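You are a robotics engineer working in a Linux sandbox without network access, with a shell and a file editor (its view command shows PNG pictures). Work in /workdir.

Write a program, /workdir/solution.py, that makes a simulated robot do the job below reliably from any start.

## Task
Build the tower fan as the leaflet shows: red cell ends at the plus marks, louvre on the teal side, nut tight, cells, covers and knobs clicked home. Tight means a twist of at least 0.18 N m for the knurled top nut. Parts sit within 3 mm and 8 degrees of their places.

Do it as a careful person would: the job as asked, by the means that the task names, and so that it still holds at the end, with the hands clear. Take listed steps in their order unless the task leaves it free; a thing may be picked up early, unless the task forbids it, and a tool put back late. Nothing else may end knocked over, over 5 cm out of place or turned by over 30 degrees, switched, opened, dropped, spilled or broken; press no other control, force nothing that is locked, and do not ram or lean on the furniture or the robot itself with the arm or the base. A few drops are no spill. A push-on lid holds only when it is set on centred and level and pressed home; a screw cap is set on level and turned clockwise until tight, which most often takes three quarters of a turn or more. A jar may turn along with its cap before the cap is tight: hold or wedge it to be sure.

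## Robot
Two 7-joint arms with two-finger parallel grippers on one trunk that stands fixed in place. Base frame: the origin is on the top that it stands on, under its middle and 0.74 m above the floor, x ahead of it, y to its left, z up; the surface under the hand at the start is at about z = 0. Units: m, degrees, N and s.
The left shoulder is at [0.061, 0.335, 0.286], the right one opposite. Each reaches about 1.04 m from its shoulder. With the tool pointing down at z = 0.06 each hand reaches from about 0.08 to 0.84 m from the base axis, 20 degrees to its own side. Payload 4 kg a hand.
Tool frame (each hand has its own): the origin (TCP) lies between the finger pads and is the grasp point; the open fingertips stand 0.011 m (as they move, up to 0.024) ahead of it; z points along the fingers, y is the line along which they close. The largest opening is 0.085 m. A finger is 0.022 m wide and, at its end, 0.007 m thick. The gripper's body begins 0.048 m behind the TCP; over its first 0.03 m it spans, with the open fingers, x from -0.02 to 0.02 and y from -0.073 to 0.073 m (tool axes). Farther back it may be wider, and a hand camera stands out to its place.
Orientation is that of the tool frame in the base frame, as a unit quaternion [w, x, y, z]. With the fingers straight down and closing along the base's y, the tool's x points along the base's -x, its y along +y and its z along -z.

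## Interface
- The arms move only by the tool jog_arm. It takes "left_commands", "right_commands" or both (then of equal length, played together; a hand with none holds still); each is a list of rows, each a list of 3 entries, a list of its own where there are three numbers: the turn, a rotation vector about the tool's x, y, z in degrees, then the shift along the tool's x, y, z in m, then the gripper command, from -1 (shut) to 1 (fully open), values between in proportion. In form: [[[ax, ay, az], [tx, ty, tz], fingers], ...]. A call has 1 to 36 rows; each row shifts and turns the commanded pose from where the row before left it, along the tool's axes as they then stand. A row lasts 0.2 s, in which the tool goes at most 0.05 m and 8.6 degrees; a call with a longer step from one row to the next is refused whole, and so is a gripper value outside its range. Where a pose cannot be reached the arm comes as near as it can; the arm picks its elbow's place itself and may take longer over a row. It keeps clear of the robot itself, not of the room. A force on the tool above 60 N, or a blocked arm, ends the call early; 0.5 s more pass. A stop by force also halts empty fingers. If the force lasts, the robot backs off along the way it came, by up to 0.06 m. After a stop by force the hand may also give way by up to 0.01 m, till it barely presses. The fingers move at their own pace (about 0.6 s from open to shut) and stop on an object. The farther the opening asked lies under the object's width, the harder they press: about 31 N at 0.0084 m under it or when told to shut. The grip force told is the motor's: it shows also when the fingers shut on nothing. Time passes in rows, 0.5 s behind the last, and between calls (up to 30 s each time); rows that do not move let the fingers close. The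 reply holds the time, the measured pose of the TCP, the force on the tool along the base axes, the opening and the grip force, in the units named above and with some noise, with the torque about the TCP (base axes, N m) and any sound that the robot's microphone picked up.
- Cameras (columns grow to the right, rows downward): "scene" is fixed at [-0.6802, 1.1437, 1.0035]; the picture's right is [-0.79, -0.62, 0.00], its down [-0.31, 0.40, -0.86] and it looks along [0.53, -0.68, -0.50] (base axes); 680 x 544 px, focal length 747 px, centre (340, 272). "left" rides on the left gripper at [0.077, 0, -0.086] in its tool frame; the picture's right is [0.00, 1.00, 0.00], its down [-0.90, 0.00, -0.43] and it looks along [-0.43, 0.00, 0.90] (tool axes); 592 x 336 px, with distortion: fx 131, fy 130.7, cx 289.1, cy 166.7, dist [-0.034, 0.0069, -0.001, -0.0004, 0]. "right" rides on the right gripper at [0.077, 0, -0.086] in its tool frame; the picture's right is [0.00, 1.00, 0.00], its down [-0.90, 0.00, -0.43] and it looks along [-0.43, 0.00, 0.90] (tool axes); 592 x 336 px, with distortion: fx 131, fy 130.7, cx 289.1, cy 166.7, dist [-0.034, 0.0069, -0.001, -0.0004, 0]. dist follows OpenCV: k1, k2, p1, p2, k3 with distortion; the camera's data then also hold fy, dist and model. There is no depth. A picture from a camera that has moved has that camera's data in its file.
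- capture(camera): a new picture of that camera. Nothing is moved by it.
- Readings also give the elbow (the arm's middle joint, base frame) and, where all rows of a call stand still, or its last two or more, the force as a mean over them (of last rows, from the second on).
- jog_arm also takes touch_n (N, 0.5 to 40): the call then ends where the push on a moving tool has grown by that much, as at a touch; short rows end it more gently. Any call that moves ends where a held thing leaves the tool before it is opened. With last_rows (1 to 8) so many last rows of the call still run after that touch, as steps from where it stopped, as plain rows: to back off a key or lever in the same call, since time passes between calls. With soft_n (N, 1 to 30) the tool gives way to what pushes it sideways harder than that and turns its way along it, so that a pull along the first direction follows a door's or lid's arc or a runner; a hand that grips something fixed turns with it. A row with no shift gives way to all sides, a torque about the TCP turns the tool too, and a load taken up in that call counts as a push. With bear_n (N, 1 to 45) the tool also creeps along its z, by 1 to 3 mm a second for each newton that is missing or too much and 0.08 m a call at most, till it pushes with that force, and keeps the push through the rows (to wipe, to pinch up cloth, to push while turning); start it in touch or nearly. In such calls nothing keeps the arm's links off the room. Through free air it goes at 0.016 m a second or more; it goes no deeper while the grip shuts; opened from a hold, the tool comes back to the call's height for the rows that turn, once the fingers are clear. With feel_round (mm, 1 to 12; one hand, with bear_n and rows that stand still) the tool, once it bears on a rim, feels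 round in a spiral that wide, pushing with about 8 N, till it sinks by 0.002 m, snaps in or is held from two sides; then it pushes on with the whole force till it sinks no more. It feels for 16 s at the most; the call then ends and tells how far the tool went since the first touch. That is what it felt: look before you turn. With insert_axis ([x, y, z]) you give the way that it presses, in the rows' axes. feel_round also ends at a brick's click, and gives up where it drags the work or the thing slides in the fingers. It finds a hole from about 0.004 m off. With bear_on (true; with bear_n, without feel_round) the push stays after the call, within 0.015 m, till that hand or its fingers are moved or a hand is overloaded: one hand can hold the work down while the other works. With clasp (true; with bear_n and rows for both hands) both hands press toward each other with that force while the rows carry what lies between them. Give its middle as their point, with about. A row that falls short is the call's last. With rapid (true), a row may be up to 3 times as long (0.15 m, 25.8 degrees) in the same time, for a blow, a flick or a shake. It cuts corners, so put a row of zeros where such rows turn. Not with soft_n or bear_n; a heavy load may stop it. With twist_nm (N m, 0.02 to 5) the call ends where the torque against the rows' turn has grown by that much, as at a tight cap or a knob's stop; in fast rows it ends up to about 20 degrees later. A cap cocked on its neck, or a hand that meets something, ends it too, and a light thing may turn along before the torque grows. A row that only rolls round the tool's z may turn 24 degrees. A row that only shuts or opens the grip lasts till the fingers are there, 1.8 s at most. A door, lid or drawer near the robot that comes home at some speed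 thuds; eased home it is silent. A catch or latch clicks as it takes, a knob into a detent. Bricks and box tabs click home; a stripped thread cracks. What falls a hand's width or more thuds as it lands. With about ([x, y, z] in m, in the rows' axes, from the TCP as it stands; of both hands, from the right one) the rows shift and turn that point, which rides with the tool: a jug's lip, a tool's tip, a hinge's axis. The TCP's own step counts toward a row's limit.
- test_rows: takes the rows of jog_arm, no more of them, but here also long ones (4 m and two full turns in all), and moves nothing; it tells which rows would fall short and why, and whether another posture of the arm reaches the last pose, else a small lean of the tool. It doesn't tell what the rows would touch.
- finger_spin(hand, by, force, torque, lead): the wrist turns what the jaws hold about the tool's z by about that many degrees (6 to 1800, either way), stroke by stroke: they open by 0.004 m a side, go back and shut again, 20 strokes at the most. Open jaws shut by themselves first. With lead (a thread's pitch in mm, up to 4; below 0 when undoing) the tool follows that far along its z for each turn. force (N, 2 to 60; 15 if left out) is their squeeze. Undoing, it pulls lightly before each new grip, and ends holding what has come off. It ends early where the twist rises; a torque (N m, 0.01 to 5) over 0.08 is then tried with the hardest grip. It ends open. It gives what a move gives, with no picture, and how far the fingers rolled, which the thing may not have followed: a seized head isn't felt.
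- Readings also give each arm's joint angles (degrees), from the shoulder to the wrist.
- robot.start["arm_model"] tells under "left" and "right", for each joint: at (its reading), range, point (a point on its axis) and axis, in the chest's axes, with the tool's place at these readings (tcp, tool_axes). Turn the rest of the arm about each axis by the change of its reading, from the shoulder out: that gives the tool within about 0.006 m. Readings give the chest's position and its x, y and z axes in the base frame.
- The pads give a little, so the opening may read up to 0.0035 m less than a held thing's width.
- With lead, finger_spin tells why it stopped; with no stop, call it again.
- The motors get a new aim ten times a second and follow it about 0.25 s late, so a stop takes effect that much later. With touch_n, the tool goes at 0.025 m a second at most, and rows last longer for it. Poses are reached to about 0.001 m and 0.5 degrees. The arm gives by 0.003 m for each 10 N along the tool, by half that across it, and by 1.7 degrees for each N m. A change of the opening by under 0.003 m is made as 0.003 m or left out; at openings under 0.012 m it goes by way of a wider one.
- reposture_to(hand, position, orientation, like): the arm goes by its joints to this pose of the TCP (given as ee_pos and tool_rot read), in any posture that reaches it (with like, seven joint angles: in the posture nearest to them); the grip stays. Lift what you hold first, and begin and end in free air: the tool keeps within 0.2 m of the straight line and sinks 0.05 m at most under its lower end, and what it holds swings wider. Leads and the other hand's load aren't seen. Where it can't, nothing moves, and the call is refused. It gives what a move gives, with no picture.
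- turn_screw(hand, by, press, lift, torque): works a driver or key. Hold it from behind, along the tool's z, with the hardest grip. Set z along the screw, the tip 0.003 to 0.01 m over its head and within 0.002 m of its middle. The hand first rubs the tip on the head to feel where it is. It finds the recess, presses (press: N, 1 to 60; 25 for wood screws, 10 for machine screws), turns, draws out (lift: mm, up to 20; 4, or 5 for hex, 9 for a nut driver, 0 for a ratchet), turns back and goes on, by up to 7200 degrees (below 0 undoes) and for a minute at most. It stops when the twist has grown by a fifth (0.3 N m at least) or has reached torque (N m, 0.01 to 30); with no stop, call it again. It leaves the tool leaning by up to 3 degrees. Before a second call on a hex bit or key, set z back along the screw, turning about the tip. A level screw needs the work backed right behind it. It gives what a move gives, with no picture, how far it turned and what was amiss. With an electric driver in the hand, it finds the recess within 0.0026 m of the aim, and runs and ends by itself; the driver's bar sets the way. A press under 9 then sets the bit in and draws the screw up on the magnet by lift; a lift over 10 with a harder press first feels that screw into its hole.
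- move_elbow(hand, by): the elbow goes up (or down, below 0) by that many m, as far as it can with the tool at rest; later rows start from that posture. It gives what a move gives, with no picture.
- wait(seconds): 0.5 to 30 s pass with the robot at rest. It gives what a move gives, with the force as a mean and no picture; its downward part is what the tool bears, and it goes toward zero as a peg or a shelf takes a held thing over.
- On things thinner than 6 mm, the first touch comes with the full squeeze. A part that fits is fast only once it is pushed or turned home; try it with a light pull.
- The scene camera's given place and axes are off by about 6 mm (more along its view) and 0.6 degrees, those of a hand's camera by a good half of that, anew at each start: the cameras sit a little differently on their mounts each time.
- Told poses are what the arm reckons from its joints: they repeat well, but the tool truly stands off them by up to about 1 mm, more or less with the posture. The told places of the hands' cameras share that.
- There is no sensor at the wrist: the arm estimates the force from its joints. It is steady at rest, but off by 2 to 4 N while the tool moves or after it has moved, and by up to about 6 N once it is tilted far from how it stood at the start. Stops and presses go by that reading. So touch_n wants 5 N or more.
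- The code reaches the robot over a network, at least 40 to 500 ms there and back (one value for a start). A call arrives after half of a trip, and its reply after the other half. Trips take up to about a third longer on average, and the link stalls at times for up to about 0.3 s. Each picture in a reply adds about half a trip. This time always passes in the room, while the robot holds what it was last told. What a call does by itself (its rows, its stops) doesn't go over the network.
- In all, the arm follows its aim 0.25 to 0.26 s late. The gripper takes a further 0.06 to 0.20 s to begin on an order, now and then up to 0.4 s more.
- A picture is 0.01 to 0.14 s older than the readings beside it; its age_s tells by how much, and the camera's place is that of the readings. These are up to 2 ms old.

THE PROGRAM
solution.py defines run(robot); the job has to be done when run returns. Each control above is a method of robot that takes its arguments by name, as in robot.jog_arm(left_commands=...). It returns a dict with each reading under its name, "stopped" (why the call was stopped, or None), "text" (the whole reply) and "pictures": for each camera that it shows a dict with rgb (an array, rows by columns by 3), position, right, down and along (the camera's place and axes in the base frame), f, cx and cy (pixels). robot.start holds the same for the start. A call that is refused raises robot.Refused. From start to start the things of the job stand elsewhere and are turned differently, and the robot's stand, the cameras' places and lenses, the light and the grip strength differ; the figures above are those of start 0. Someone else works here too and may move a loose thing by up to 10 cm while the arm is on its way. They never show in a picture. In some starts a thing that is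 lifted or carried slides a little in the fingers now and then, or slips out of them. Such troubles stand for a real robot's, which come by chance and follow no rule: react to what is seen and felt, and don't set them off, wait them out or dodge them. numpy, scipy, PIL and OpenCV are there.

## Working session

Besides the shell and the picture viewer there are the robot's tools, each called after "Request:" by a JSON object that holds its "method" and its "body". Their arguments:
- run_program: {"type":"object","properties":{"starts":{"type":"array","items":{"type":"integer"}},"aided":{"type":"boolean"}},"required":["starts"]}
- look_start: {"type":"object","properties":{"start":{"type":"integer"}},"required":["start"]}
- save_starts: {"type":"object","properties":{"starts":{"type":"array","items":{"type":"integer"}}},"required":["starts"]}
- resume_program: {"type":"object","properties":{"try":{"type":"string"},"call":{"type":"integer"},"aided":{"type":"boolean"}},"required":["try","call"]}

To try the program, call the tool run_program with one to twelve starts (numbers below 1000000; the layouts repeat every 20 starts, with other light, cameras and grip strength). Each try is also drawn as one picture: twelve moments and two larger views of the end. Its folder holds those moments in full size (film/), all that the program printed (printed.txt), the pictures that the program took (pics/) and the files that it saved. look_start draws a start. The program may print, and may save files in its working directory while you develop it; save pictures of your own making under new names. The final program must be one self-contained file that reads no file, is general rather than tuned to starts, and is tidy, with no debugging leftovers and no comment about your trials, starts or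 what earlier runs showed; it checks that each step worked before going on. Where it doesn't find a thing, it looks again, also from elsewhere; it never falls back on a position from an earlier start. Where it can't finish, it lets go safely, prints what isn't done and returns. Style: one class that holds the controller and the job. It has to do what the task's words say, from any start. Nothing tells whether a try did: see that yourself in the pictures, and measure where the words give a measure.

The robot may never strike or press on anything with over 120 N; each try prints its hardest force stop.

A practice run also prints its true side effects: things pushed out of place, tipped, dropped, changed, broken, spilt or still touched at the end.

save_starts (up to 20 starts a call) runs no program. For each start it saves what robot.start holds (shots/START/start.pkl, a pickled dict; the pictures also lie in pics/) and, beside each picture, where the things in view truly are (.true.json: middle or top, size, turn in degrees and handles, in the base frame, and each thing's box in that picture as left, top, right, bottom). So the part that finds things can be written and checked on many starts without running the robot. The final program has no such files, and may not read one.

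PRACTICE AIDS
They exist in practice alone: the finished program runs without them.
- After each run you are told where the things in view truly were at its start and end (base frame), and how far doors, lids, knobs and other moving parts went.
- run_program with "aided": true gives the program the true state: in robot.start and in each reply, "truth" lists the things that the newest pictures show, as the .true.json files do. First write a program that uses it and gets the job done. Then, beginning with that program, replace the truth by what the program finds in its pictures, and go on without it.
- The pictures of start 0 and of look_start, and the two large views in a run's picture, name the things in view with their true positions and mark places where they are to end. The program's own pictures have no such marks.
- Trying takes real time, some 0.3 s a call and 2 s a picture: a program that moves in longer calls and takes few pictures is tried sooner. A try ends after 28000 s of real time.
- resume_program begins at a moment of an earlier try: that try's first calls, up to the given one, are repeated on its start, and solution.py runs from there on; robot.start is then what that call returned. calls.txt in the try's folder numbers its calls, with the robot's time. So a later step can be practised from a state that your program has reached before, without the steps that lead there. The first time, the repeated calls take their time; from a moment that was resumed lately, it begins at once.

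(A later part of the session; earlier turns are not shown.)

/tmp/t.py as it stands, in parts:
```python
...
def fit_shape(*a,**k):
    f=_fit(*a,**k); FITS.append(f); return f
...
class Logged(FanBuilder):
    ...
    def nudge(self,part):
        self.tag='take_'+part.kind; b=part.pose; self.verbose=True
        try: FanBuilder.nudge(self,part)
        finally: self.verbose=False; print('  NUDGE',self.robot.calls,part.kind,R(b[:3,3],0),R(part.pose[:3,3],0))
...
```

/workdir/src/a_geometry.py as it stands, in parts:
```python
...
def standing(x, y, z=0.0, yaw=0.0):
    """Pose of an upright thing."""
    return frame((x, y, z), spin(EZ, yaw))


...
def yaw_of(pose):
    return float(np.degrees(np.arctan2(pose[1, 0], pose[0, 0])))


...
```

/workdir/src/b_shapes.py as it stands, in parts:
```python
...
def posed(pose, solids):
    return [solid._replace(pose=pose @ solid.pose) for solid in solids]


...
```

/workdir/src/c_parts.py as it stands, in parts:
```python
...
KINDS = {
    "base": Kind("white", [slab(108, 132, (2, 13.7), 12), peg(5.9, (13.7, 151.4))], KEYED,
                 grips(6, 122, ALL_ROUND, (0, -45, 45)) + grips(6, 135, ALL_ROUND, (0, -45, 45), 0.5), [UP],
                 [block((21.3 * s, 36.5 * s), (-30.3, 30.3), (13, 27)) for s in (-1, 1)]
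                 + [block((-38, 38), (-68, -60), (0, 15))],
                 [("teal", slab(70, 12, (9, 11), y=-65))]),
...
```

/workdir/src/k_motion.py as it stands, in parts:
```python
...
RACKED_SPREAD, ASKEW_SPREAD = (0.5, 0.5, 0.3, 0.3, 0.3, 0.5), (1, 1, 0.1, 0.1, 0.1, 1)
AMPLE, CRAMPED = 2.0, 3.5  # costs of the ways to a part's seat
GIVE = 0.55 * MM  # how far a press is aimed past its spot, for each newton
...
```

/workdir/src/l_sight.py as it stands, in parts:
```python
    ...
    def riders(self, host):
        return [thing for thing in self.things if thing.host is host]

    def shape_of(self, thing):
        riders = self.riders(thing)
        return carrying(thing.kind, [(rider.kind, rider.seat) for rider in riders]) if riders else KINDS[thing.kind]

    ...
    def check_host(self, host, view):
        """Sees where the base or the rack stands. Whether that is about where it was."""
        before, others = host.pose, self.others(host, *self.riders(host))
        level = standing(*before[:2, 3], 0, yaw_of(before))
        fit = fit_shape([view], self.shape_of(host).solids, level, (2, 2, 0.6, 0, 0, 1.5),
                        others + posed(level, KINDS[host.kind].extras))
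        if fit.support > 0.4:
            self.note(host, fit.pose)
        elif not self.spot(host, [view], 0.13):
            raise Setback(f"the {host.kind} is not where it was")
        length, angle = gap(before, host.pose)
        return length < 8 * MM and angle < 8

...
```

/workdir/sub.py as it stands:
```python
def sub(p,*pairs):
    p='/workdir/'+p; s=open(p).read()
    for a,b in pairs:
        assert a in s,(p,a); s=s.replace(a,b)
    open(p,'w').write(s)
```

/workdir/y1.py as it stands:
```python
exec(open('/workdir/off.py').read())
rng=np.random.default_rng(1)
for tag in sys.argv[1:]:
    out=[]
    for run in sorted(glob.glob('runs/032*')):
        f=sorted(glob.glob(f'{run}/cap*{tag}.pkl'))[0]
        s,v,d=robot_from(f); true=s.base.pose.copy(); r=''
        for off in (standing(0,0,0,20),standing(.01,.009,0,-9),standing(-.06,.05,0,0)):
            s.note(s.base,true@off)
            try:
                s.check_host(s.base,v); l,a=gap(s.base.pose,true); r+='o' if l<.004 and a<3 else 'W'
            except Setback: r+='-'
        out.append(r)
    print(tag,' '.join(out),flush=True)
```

```bash
cd /workdir && export OMP_NUM_THREADS=1 OPENBLAS_NUM_THREADS=1 && python - <<'E'
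from sub import sub
sub('src/l_sight.py',('''        before, others = host.pose, self.others(host, *self.riders(host))
        level = standing(*before[:2, 3], 0, yaw_of(before))
        fit = fit_shape([view], self.shape_of(host).solids, level, (2, 2, 0.6, 0, 0, 1.5),
                        others + posed(level, KINDS[host.kind].extras))
        if fit.support > 0.4:
''','''        before, solids = host.pose, self.shape_of(host).solids
        others = self.others(host, *self.riders(host))

        def fit_near(pose, spread):
            pose = standing(*pose[:2, 3], 0, yaw_of(pose))
            return fit_shape([view], solids, pose, spread, others + posed(pose, KINDS[host.kind].extras))

        fit = fit_near(before, HOST_SPREAD)
        if fit.support < 0.55:
            rough = [fit_near(before @ standing(0, 0, 0, yaw), SHIFTED_SPREAD) for yaw in range(-24, 25, 12)]
            best = max((fit_near(guess.pose, HOST_SPREAD) for guess in rough), key=lambda f: f.evidence)
            fit = best if best.support > 0.5 and best.evidence > fit.evidence + 0.08 else fit
        if fit.support > 0.4:
'''))
sub('src/k_motion.py',('''AMPLE, CRAMPED =''','''# The same for the base or the rack, as a rule and after a nudge.
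HOST_SPREAD, SHIFTED_SPREAD = (2, 2, 0.6, 0, 0, 1.5), (7, 7, 0, 0, 0, 4)
AMPLE, CRAMPED ='''))
E
sed -i 's/standing(-.06,.05,0,0))/standing(-.004,.003,0,4),standing(-.06,.05,0,0))/' y1.py
(time python y1.py put_cell put_cover put_drum put_side put_louvre) 2>&1 | grep -v "^$\|user\|sys" & python y1.py put_plate put_nut put_knob press_knob press_side; wait
```

```text
put_plate ooo- oWo- ooo- ooo- ooo- ooo- ooo- ooo- oWo- ooo- ooo- ooo-
put_nut ooo- ooo- ooo- ooo- oooo oooo oooo oooo ooo- ooo- ooo- ooo-
put_knob ooo- ooo- ooo- ooo- ooo- ooo- ooo- ooo- ooo- ooo- ooo- ooo-
put_cell oooo oooo oooo oooo oooo oooo oooo oooo oooo oooo oooo oooo
put_cover oooo oooo oooo oooo oooo oooo oooo oooo oooo ooo- oooo oooo
put_drum oooo oooo ooo- oooo ooo- oooo ooo- ooo- ooo- oooo oooo oooo
put_side ooo- ooo- oWo- ooo- WWW- ooo- ooo- ooo- ooo- ooo- ooo- ooo-
put_louvre oooo WWWW oooo --o- ooo- oooo -WoW ooo- oooW oooo oooo oooo
real	1m44.767s
press_knob oooW oooo oooo oooo oooo oooo oooo oooo oooo oooW oooo oooo
press_side ooo- ooo- ooo- ooo- ooo- ooo- ooo- ooo- ooo- ooo- ooo- ooo-
```

```bash
cd /workdir && ls && wc -l solution.py final_033.py src/*.py && diff -r src src_v9 | head -120
```

```text
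__pycache__
build.sh
c1.py
c2.py
c3.py
c4.py
c5.py
cal15L.npy
cand.py
chk.sh
d1.py
dd.py
dev.py
dev.sh
e1.py
f1.py
f2.py
f3.py
final_033.py
fl.py
h1.py
h2.py
h3.py
h4.py
h5.py
h6.py
h7.py
h8.py
h9.py
hb.py
hb2.py
ins.py
k1.py
k2.py
lay.py
lg.sh
lib0.py
lint.py
lv.py
mkres.py
mont.py
n1.py
off.py
p1.py
p2.py
pics
pl.py
q1.py
q2.py
q3.py
q4.py
q5.py
q6.py
q7.py
rep.sh
runs
s1.py
s2.py
s3.py
s4.py
s5.py
s6.py
s7.py
s8.py
seg.sh
shots
solution.py
sq.py
src
src_v1
src_v2
src_v3
src_v4
src_v5
src_v6
src_v7
src_v8
src_v9
st.py
start0
sub.py
t1.py
t2.py
t3.py
t4.py
t5.py
t6.py
t7.py
t8.py
t9.py
tails
tr.py
v
v1.py
ver.py
vf.py
w1.py
w2.py
w3.py
w4.py
w5.py
x1.py
x2.py
x3.py
x4.py
x5.py
x6.py
x7.py
x8.py
y1.py
  2306 solution.py
  2197 final_033.py
   189 src/a_geometry.py
   133 src/b_shapes.py
   192 src/c_parts.py
   140 src/d_planning.py
   239 src/e_edges.py
   190 src/f_finding.py
   187 src/g_strays.py
   211 src/k_motion.py
   268 src/l_sight.py
    69 src/m_plan.py
   181 src/n_handling.py
   204 src/o_job.py
     4 src/z_run.py
  6710 total
diff -r src/k_motion.py src_v9/k_motion.py
15,16d14
< # The same for the base or the rack, as a rule and after a nudge.
< HOST_SPREAD, SHIFTED_SPREAD = (2, 2, 0.6, 0, 0, 1.5), (7, 7, 0, 0, 0, 4)
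diff -r src/l_sight.py src_v9/l_sight.py
234,245c234,237
<         before, solids = host.pose, self.shape_of(host).solids
<         others = self.others(host, *self.riders(host))
< 
<         def fit_near(pose, spread):
<             pose = standing(*pose[:2, 3], 0, yaw_of(pose))
<             return fit_shape([view], solids, pose, spread, others + posed(pose, KINDS[host.kind].extras))
< 
<         fit = fit_near(before, HOST_SPREAD)
<         if fit.support < 0.55:
<             rough = [fit_near(before @ standing(0, 0, 0, yaw), SHIFTED_SPREAD) for yaw in range(-24, 25, 12)]
<             best = max((fit_near(guess.pose, HOST_SPREAD) for guess in rough), key=lambda f: f.evidence)
<             fit = best if best.support > 0.5 and best.evidence > fit.evidence + 0.08 else fit
---
>         before, others = host.pose, self.others(host, *self.riders(host))
>         level = standing(*before[:2, 3], 0, yaw_of(before))
>         fit = fit_shape([view], self.shape_of(host).solids, level, (2, 2, 0.6, 0, 0, 1.5),
>                         others + posed(level, KINDS[host.kind].extras))
```

```bash
cd /workdir && cp final_033.py solution.py && cat build.sh dev.sh && cat src/k_motion.py src/l_sight.py
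```

```text
#!/bin/bash
cd /workdir; cat src/[a-y]_*.py ${1:-src/z_run.py} > solution.py; python -m py_compile solution.py
#!/bin/bash
cd /workdir; cat tails/log.py tails/${1:-full}.py > /tmp/t.py && ./build.sh /tmp/t.py


# ---------------------------------------------------------------- the controller and the job

# Places for the left hand to look from (x, y, yaw, pitch); the right hand's are their mirror images.
LOOKOUTS = [(0.28, 0.10, 0, 10), (0.13, 0.12, 0, -15), (0.29, 0.42, 0, 10), (0.12, 0.57, 60, 0)]
MORE_LOOKOUTS = [(-0.05, 0.55, 130, 0), (-0.03, 0.18, 200, 0), (0.25, 0.25, 0, 0)]
SEARCH_ORDER = ("cover", "plate", "cell", "drum", "motor", "knob", "side", "louvre", "mesh", "nut")
PLAIN, SURE, DOUBTFUL = 0.6, 0.45, 0.3  # scores of sightings
# How far a part may be off in the fingers (tool axes, mm and degrees): off the table, out of the rack, after slides.
SQUARE_HOLD, LEANING_HOLD = (0.8, 0.4, 0.7, 0.4, 0.4, 0.4), (0.8, 0.4, 0.7, 0.5, 1.5, 0.5)
SLID_HOLDS = (2.5, 0.5, 2.5, 0.5, 3, 0.5), (5, 0.5, 5, 0.5, 12, 0.5)
# The same for a part that is to be taken up (the room's axes).
RACKED_SPREAD, ASKEW_SPREAD = (0.5, 0.5, 0.3, 0.3, 0.3, 0.5), (1, 1, 0.1, 0.1, 0.1, 1)
# The same for the base or the rack, as a rule and after a nudge.
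HOST_SPREAD, SHIFTED_SPREAD = (2, 2, 0.6, 0, 0, 1.5), (7, 7, 0, 0, 0, 4)
AMPLE, CRAMPED = 2.0, 3.5  # costs of the ways to a part's seat
GIVE = 0.55 * MM  # how far a press is aimed past its spot, for each newton
NUDGE, OPEN_MIDDLE = 0.05, (0.27, 0)  # the stroke that pushes a part, and where both hands reach best
PECKS = (0, 2, -2, 3.5, -3.5)  # mm along the base at which a part is tried in its guides
NUT_TORQUE_LIGHT, NUT_TORQUE_NEEDED, NUT_TORQUE = 0.07, 0.2, 0.25


class Setback(Exception):
    """A move or a step did not work out; it may be tried anew."""


class Refusal(Setback):
    """The robot would not make a move."""


class Thing:
    """A thing in the room. One that sits in the rack or on the base has that as its host, and a seat there.

    A part that has been put in its place also has its step.
    """

    def __init__(self, kind, pose, host=None, seat=None):
        self.kind, self.pose, self.host, self.seat, self.step = kind, pose, host, seat, None

    @property
    def askew(self):
        """Whether it is a loose part that does not simply stand on the table."""
        height = self.pose[2, 3] - resting(KINDS[self.kind], UP)[2, 3]
        return self.kind in SEARCH_ORDER and not self.host and (tilt_of(self.pose) > 3 or abs(height) > 2 * MM)


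class FanBuilder:
    def __init__(self, robot):
        self.robot, self.state = robot, robot.start
        chest = np.array(robot.start["chest position"])
        self.arms = {hand: arm_from_model(robot.start["arm_model"][hand], chest) for hand in HANDS}
        self.bias = {hand: np.zeros(3) for hand in HANDS}
        self.aim = {hand: self.tool(hand) for hand in HANDS}
        self.jaws = {hand: WIDEST for hand in HANDS}
        self.mounts = {hand: np.zeros(6) for hand in HANDS}
        self.rng = np.random.default_rng(0)
        self.things, self.base, self.held, self.last_seen = [], None, None, {}
        self.roomy = None
        self.clicked, self.jammed, self.pecks = False, False, None
        self.room, self.walls_seen, self.surveyed = list(UNSEEN_ROOM), False, False
        self.rests = {hand: self.rest_posture(hand) for hand in HANDS}

    # ------------------------------------------------------------ readings and simple moves

    def order(self, control, **arguments):
        try:
            self.state = getattr(self.robot, control)(**arguments)
        except self.robot.Refused as refusal:
            raise Refusal(f"{control} was refused: {refusal}")
        for sound in re.findall(r"\b(snap|click|pop)\b", self.state["text"]):
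            self.clicked = sound != "pop"
        hold = self.held
        if hold and not self.jaws[hold.hand] and (
                "left the tool" in (self.state["stopped"] or "") or self.opening(hold.hand) < hold.width - 6 * MM):
            hold.part.pose = self.load_pose()
            self.held, self.aim[hold.hand] = None, self.tool(hold.hand)
            raise self.lost(hold.part, "has left the fingers")
        return self.state

    def forget(self, part):
        """Forgets a part, but for where it was last."""
        if part.kind in SEARCH_ORDER:
            self.things.remove(part)
            self.last_seen[part.kind] = part.pose[:3, 3]

    def lost(self, part, how):
        """Forgets a part, and gives the setback that tells why."""
        self.forget(part)
        return Setback(f"the {part.kind} {how}")

    def joints(self, hand):
        return np.radians(self.state[hand + "_joint angles"])

    def told(self, hand):
        w, x, y, z = self.state[hand + "_tool_rot"]
        return frame(self.state[hand + "_ee_pos"], Rotation.from_quat([x, y, z, w]).as_matrix())

    def tool(self, hand):
        """The tool's pose as the hand's camera would have it."""
        return shifted(self.told(hand), self.bias[hand])

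    def opening(self, hand):
        return self.state[hand + "_gripper_width"]

    def force(self, hand):
        return np.array(self.state[hand + "_contact_force"])

    def jog(self, hand, *poses, pace=0.035, rest=0, **options):
        """Straight moves through the poses, `pace` m a row, then `rest` still rows. True unless it was stopped."""
        fingers = float(2 * self.jaws[hand] / WIDEST - 1)
        track = [self.aim[hand]]
        for pose in poses:
            start, (length, angle) = track[-1], gap(track[-1], pose)
            count = int(max(length / pace, angle / 8.4)) + 1
            track += [blend(start, pose, (k + 1) / count) for k in range(count)]
        track += track[-1:] * rest
        steps = [inverse(a) @ b for a, b in zip(track, track[1:])]
        rows = [[np.degrees(rotation_vector(s[:3, :3])).tolist(), s[:3, 3].tolist(), fingers] for s in steps]
        for first in range(0, len(rows), 36):
            if self.order("jog_arm", **{hand + "_commands": rows[first:first + 36]}, **options)["stopped"]:
                self.aim[hand] = self.tool(hand)
                return False
        self.aim[hand] = self.tool(hand) if "bear_n" in options or "soft_n" in options else track[-1]
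        return True

    def move(self, hand, *poses, **options):
        """A jog that has to arrive."""
        if not self.jog(hand, *poses, **options):
            raise Setback(f"the {hand} hand was stopped: {self.state['stopped']}")
        length, angle = gap(self.tool(hand), self.aim[hand])
        if length > 8 * MM or angle > 3:
            raise Setback(f"the {hand} hand fell short")

    def set_jaws(self, hand, opening):
        self.jaws[hand] = float(np.clip(opening, 0, WIDEST))
        self.jog(hand, rest=2)

    # ------------------------------------------------------------ travel

    def obstacles(self, hand, *ignored, at_rest=False):
        """What an arm must keep clear of, with the other arm where it is or at rest."""
        other = HANDS[1 - HANDS.index(hand)]
        solids = self.room + MAST + [column(self.arms[hand])]
        solids += arm_solids(self.arms[other], self.rests[other] if at_rest else self.joints(other))
        return solids + self.others(*ignored)

    def fixtures(self):
        """What stands fixed on the table."""
        return MAST + [column(arm) for arm in self.arms.values()] + (self.room[1:] if self.walls_seen else [])

    def others(self, *ignored):
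        """The solids of all things but those named and the one in hand."""
        ignored += (self.held.part, *self.riders(self.held.part)) if self.held else ()
        return [solid for thing in self.things if thing not in ignored for solid in bulk(thing)]

    def beads(self, hand):
        beads = hand_beads(self.opening(hand))
        if self.held and self.held.hand == hand:
            beads = np.vstack([beads_in(posed(self.held.in_hand, self.shape_of(self.held.part).solids)), beads])
        return beads

    def travel(self, hand, joints, more_obstacles=()):
        """Takes the arm to a posture through free air, by another route if the robot refuses one."""
        arm, solids, beads = self.arms[hand], self.obstacles(hand) + list(more_obstacles), self.beads(hand)
        for attempt in range(6):
            if self.stands_at(hand, joints):
                return
            route = find_route(arm, self.joints(hand), joints, solids, beads, self.rng, direct=not attempt)
            if route is None:
                continue
            with suppress(Refusal):
                for posture, start in zip(route, [self.joints(hand)] + route):
                    track = tool_track(arm, start, posture)
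                    if can_trace(arm, self.joints(hand), track, posture, solids):
                        self.jog(hand, *track, pace=0.049)
                    else:
                        self.swing(hand, start)
                    self.swing(hand, posture)
                return
        arm.shunned.append(joints)
        raise Refusal(f"the {hand} arm finds no free way")

    def stands_at(self, hand, joints):
        both = np.array([joints, self.joints(hand)])
        points, _, rotation = forward(self.arms[hand], both)
        length, angle = gap(*tool_poses(points, rotation))
        return (length < 4 * MM and angle < 2 and np.linalg.norm(points[0, 3] - points[1, 3]) < 0.05
                and np.abs(both[0] - both[1]).max() < 0.6)

    def swing(self, hand, joints):
        """Goes by the joints to a posture."""
        if self.stands_at(hand, joints):
            return
        pose = tool_pose(self.arms[hand], joints)
        x, y, z, w = Rotation.from_matrix(pose[:3, :3]).as_quat()
        self.order("reposture_to", hand=hand, position=pose[:3, 3].tolist(), orientation=[w, x, y, z],
                   like=np.degrees(joints).tolist())
        self.aim[hand] = self.tool(hand)
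        if self.state["stopped"]:
            raise Setback(f"the {hand} arm was stopped: {self.state['stopped']}")

    def rest_posture(self, hand):
        side = 1 if hand == "left" else -1
        pose = frame((0.33, 0.5 * side, 0.4), pointing_down(30 * side))
        joints = postures(self.arms[hand], pose[None], (0,))[1]
        return joints[np.argmax(joints[:, 5])]

    def make_way_for(self, hand):
        other = HANDS[1 - HANDS.index(hand)]
        self.travel(other, self.rests[other])

    # ------------------------------------------------------------ looking

    def look(self, hand):
        """A picture from a hand's camera; its data also tell where the tool stands."""
        picture = self.robot.capture(camera=hand)["pictures"][hand]
        solids = MAST + [solid for side in HANDS
                         for solid in arm_solids(self.arms[side], self.joints(side))[:3 if side == hand else None]]
        if self.held:
            solids = posed(self.load_pose(), KINDS[self.held.part.kind].solids) + solids
        view = make_view(hand, picture, self.mounts[hand], self.opening(hand), solids)
        self.aim[hand] = view.told @ inverse(CAMERA)
        self.bias[hand] = self.aim[hand][:3, 3] - self.told(hand)[:3, 3]
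        return view

    def free_way(self, hand, paths, costs):
        return best_way(self.arms[hand], paths, self.beads(hand), self.obstacles(hand), self.joints(hand), costs)

    def survey(self):
        """Pictures of the whole table from both hands; after the first time, from more and from other places."""
        views, afresh, self.surveyed = [], self.surveyed, True
        for hand, side in zip(HANDS, (1, -1)):
            self.make_way_for(hand)
            for x, y, yaw, pitch in LOOKOUTS + (MORE_LOOKOUTS if afresh else []):
                x, y, yaw = np.array([x, side * y, side * yaw]) + afresh * self.rng.normal(0, (0.025, 0.04, 15))
                paths = np.array([[frame((x, y, z), pointing_down(yaw, pitch))] for z in (0.28, 0.34)])
                way = self.free_way(hand, paths, (0, 1))
                with suppress(Refusal):
                    if way:
                        self.travel(hand, way.joints)
                        self.jog(hand, rest=1)
                        views.append(self.look(hand))
        return views

    def riders(self, host):
        return [thing for thing in self.things if thing.host is host]

    def shape_of(self, thing):
        riders = self.riders(thing)
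        return carrying(thing.kind, [(rider.kind, rider.seat) for rider in riders]) if riders else KINDS[thing.kind]

    def note(self, thing, pose):
        """Takes note of where a thing is, and with it what it carries."""
        thing.pose = pose
        for rider in self.riders(thing):
            rider.pose = pose @ rider.seat

    def sightings(self, views, shape, rest, area, others):
        """A few sightings in an area of a shape that rests in the given way."""
        poses = likely_poses(views, shape, rest, area, others + self.fixtures(), 5)
        return [sighting(views, shape, pose, others) for pose in poses]

    def search(self, *arguments):
        """The best of those sightings."""
        return max(self.sightings(*arguments), key=score_of, default=UNSEEN)

    def spot(self, thing, views, reach):
        """Looks for a thing where it was and, unless it seems to be there, within `reach`. Whether it was found."""
        shape, others = self.shape_of(thing), self.others(thing, *self.riders(thing))
        seen = sighting(views, shape, thing.pose, others)
        if seen.support > 0.55 or seen.score > SURE:
            seen, reach = seen._replace(score=max(seen.score, SURE)), min(reach, 0.03)
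        rest = shifted(thing.pose, -thing.pose[:3, 3] * (1, 1, 0))
        rest = frame(rotation=spin(EZ, -yaw_of(rest))) @ rest
        area = np.clip(thing.pose[:2, 3:] + (-reach, reach), *np.array(WORKTOP).T[..., None])
        elsewhere = self.search(views, shape, rest, area, others)
        seen = elsewhere if elsewhere.score > seen.score + 0.05 else seen
        if seen.score > DOUBTFUL:
            self.note(thing, seen.pose)
        return seen.score > DOUBTFUL

    def find_fixtures(self, views):
        """Finds the base, the rack with its panels, and the cartons."""
        for kind, content in (("base", []), ("rack", RACKED)):
            host = next((thing for thing in self.things if thing.kind == kind), None)
            if host:
                self.spot(host, views, 1.5)
                continue
            seen = self.search(views, carrying(kind, content), np.eye(4), WORKTOP, self.others())
            if seen.score < DOUBTFUL and seen.support < 0.5:
                raise Setback(f"the {kind} is not to be seen")
            host = Thing(kind, seen.pose)
            self.things += [host] + [Thing(name, host.pose @ seat, host, seat) for name, seat in content]
            self.base = self.base or host
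        if not self.walls_seen:
            self.room = [TABLE] + front_wall(views, self.others())

    def missing(self, kind):
        return sum(step.kind == kind for step in STEPS) - sum(thing.kind == kind for thing in self.things)

    def find_parts(self, views):
        """Finds the loose parts, as they stand upright on the table."""
        for needed in (SURE, DOUBTFUL):
            for kind in SEARCH_ORDER:
                while self.missing(kind) and kind not in dict(RACKED):
                    seen = self.search(views, KINDS[kind], resting(KINDS[kind], UP), WORKTOP, self.others())
                    if seen.score < needed and seen.support < PLAIN:
                        break
                    self.things.append(Thing(kind, seen.pose))
            if not self.walls_seen:
                self.room, self.walls_seen = [TABLE] + front_wall(views, self.others()), True

    def circle_base(self, hand):
        """Pictures of the base from four sides."""
        self.make_way_for(hand)
        offsets = [np.zeros(3)] + [spin(EZ, yaw) @ EX * radius for radius in (0.04, 0.08) for yaw in range(0, 360, 45)]
        paths = [[frame(self.base.pose[:3, 3] + offset + 0.195 * EZ, pointing_down(yaw + 40 * k)) for k in range(7)]
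                 for offset in offsets for yaw in range(0, 360, 45)]
        way, views = self.free_way(hand, paths, np.repeat(20 * np.linalg.norm(offsets, axis=1), 8)), []
        if way:
            self.travel(hand, way.joints)
            for pose in way.poses[::2]:
                self.move(hand, pose, rest=2)
                views.append(self.look(hand))
        return views

    def get_bearings(self):
        """Finds out how the cameras sit on the hands, and where everything is."""
        views = self.survey()
        self.find_fixtures(views)
        for hand in reversed(HANDS):
            views += self.circle_base(hand)
            own = nearest_views([view for view in views if view.hand == hand], self.base.pose, 7)
            if len(own) < 2:
                raise Setback(f"the {hand} camera does not show the base")
            others = self.others(self.base) + posed(self.base.pose, KINDS["base"].extras)
            mount, pose, support = fit_mount(own, KINDS["base"].solids, self.base.pose, others)
            if support < 0.4:
                raise Setback("the base does not show alike in all pictures")
            self.mounts[hand] = mount
            self.note(self.base, pose)
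        views = [view._replace(pose=twisted(view.told, self.mounts[view.hand])) for view in views]
        self.find_fixtures(views)
        self.find_parts(views)
        self.find_lost_parts(views)

    def look_again(self):
        """Checks on everything on the table, and looks for what has got lost."""
        views = self.survey()
        self.find_fixtures(views)
        for part in [thing for thing in self.things if thing.kind in SEARCH_ORDER and not thing.host]:
            if part.askew or not self.spot(part, views, 0.02):
                self.forget(part)
        self.find_lost_parts(views)

    def find_lost_parts(self, views):
        """Looks from near by for each missing part, at the likeliest places first."""
        for name in [name for name in SEARCH_ORDER for _ in range(self.missing(name))]:
            best = UNSEEN
            for place in self.likely_places(name, views):
                seen = self.inspect(name, place)
                if seen.score > DOUBTFUL and np.linalg.norm(seen.pose[:3, 3] - place) > 0.06:
                    seen = self.inspect(name, seen.pose[:3, 3])
                best = max(best, seen, key=score_of)
                if best.score > PLAIN:
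                    break
            if best.score > DOUBTFUL:
                self.things.append(Thing(name, best.pose))
                self.seat_if_in_place(self.things[-1])

    def likely_places(self, name, views):
        """Where to look for a missing part: where it seems to lie, where it was last, on the base and in the rack."""
        kind, others = KINDS[name], self.others()
        found = [seen for rest in kind.rests
                 for seen in self.sightings(views, kind, resting(kind, rest), WORKTOP, others)]
        found.sort(key=score_of, reverse=True)
        clues = [self.last_seen[name]] if name in self.last_seen else []
        clues += [thing.pose[:3, 3] for thing in self.things if thing.kind not in SEARCH_ORDER]
        places, height = [], min(step.seat[2, 3] for step in STEPS if step.kind == name and not self.seated(step))
        for place in ([seen.pose[:3, 3] for seen in found if seen.score > SURE] + clues
                      + [seen.pose[:3, 3] for seen in found]):
            if all(np.linalg.norm((place - other)[:2]) > 0.05 for other in places):
                is_taken = any(distance(solid, place * (1, 1, 0)) < 0.01 for solid in others)
                places.append(np.r_[place[:2], max(height, 0.07) if is_taken else 0.01])
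        return places[:6]

    def inspect(self, name, place):
        """The best sighting of a part round a place, in pictures from near by."""
        views = self.close_views(place, 2 * np.linalg.norm(KINDS[name].solids[0].half))
        if len(views) < 2:
            return UNSEEN
        seats = [raised(self.base.pose @ step.seat, height) for step in STEPS
                 if step.kind == name and not self.seated(step) for height in (0, 0.7 * step.slack)]
        return find_stray(views, name, place, seats, self.things, self.room[1:])

    def seat_if_in_place(self, part):
        """Takes note of it if a part has fallen into its place."""
        for step in STEPS:
            if step.kind == part.kind and not self.seated(step):
                for turn in KINDS[part.kind].turns:
                    off = inverse(self.base.pose @ step.seat) @ part.pose @ turn
                    if (np.abs(off[:3, 3]) < (3 * MM, 3 * MM, step.slack)).all() and gap(off, np.eye(4))[1] < 9:
                        return self.seat(part, step.seat, step)

    def close_views(self, place, size):
        """Slanting pictures from all round a place, where there may be a thing of some size."""
        views, unknown = [], tube(place * (1, 1, 0), place + EZ * size / 2, size / 2)
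        self.rise()
        for azimuth in np.arange(0, 360, 72) + self.rng.uniform(0, 72):
            options = list(itertools.product((0.15, 0.19, 0.24, 0.3), (45, 60, 75), (0, 20, -20)))
            paths = [[looking_at(place, reach, azimuth + aside, elevation)] for reach, elevation, aside in options]
            costs = [15 * reach + elevation / 30 + abs(aside) / 40 for reach, elevation, aside in options]
            ways = {hand: best_way(self.arms[hand], paths, hand_beads(WIDEST),
                                   self.obstacles(hand, at_rest=True) + [unknown], self.joints(hand), costs)
                    for hand in HANDS}
            for hand in sorted(filter(ways.get, HANDS), key=lambda side: ways[side].cost)[:1]:
                with suppress(Refusal):
                    self.make_way_for(hand)
                    self.set_jaws(hand, WIDEST)
                    self.travel(hand, ways[hand].joints, [unknown])
                    self.jog(hand, rest=1)
                    views.append(self.look(hand))
        self.rise()
        return views

    def check_hold(self, view):
        """Sees how the part sits in the fingers; it may have slid. Whether it is about where it was."""
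        hold, kind = self.held, KINDS[self.held.part.kind]
        tool, view = view.told @ inverse(CAMERA), view._replace(solids=view.solids[len(kind.solids):])
        before, others = hold.in_hand, self.others() + posed(tool @ hold.in_hand, kind.extras)
        best = fit_shape([view], kind.solids, tool @ hold.grasped, hold.spread, others, tool)
        for spread, good_enough in zip(SLID_HOLDS, (1, 0.6)):
            if best.support < good_enough:
                fit = fit_shape([view], kind.solids, tool @ before, spread, others, tool, 3)
                if fit.evidence > best.evidence + 0.1 and is_between_pads(kind, inverse(tool) @ fit.pose, hold.width):
                    best = fit
        if best.support < 0.27:
            raise Setback(f"the {hold.part.kind} does not sit right in the fingers")
        hold.in_hand = inverse(tool) @ best.pose
        return gap(before, hold.in_hand)[1] < 6

    def check_host(self, host, view):
        """Sees where the base or the rack stands. Whether that is about where it was."""
        before, solids = host.pose, self.shape_of(host).solids
        others = self.others(host, *self.riders(host))

        def fit_near(pose, spread):
            pose = standing(*pose[:2, 3], 0, yaw_of(pose))
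            return fit_shape([view], solids, pose, spread, others + posed(pose, KINDS[host.kind].extras))

        fit = fit_near(before, HOST_SPREAD)
        if fit.support < 0.55:
            rough = [fit_near(before @ standing(0, 0, 0, yaw), SHIFTED_SPREAD) for yaw in range(-24, 25, 12)]
            best = max((fit_near(guess.pose, HOST_SPREAD) for guess in rough), key=lambda f: f.evidence)
            fit = best if best.support > 0.5 and best.evidence > fit.evidence + 0.08 else fit
        if fit.support > 0.4:
            self.note(host, fit.pose)
        elif not self.spot(host, [view], 0.13):
            raise Setback(f"the {host.kind} is not where it was")
        length, angle = gap(before, host.pose)
        return length < 8 * MM and angle < 8

    def aim_at(self, part, view):
        """Finds a part under the hand."""
        if part.host:
            self.check_host(part.host, view)
        if part.step:
            if part.kind != "side" or shows_at(view, KINDS[part.kind].solids, part.pose, self.others(part)):
                return
        elif part.host or part.askew:
            spread = RACKED_SPREAD if part.host and part.host is not self.base else ASKEW_SPREAD
            fit = fit_shape([view], KINDS[part.kind].solids, part.pose, spread, self.others(part))
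            if fit.support > (0.2 if part.askew else DOUBTFUL):
                part.pose = fit.pose
                return
        elif self.spot(part, [view], 0.13):
            return
        raise self.lost(part, "is not where it was")
```

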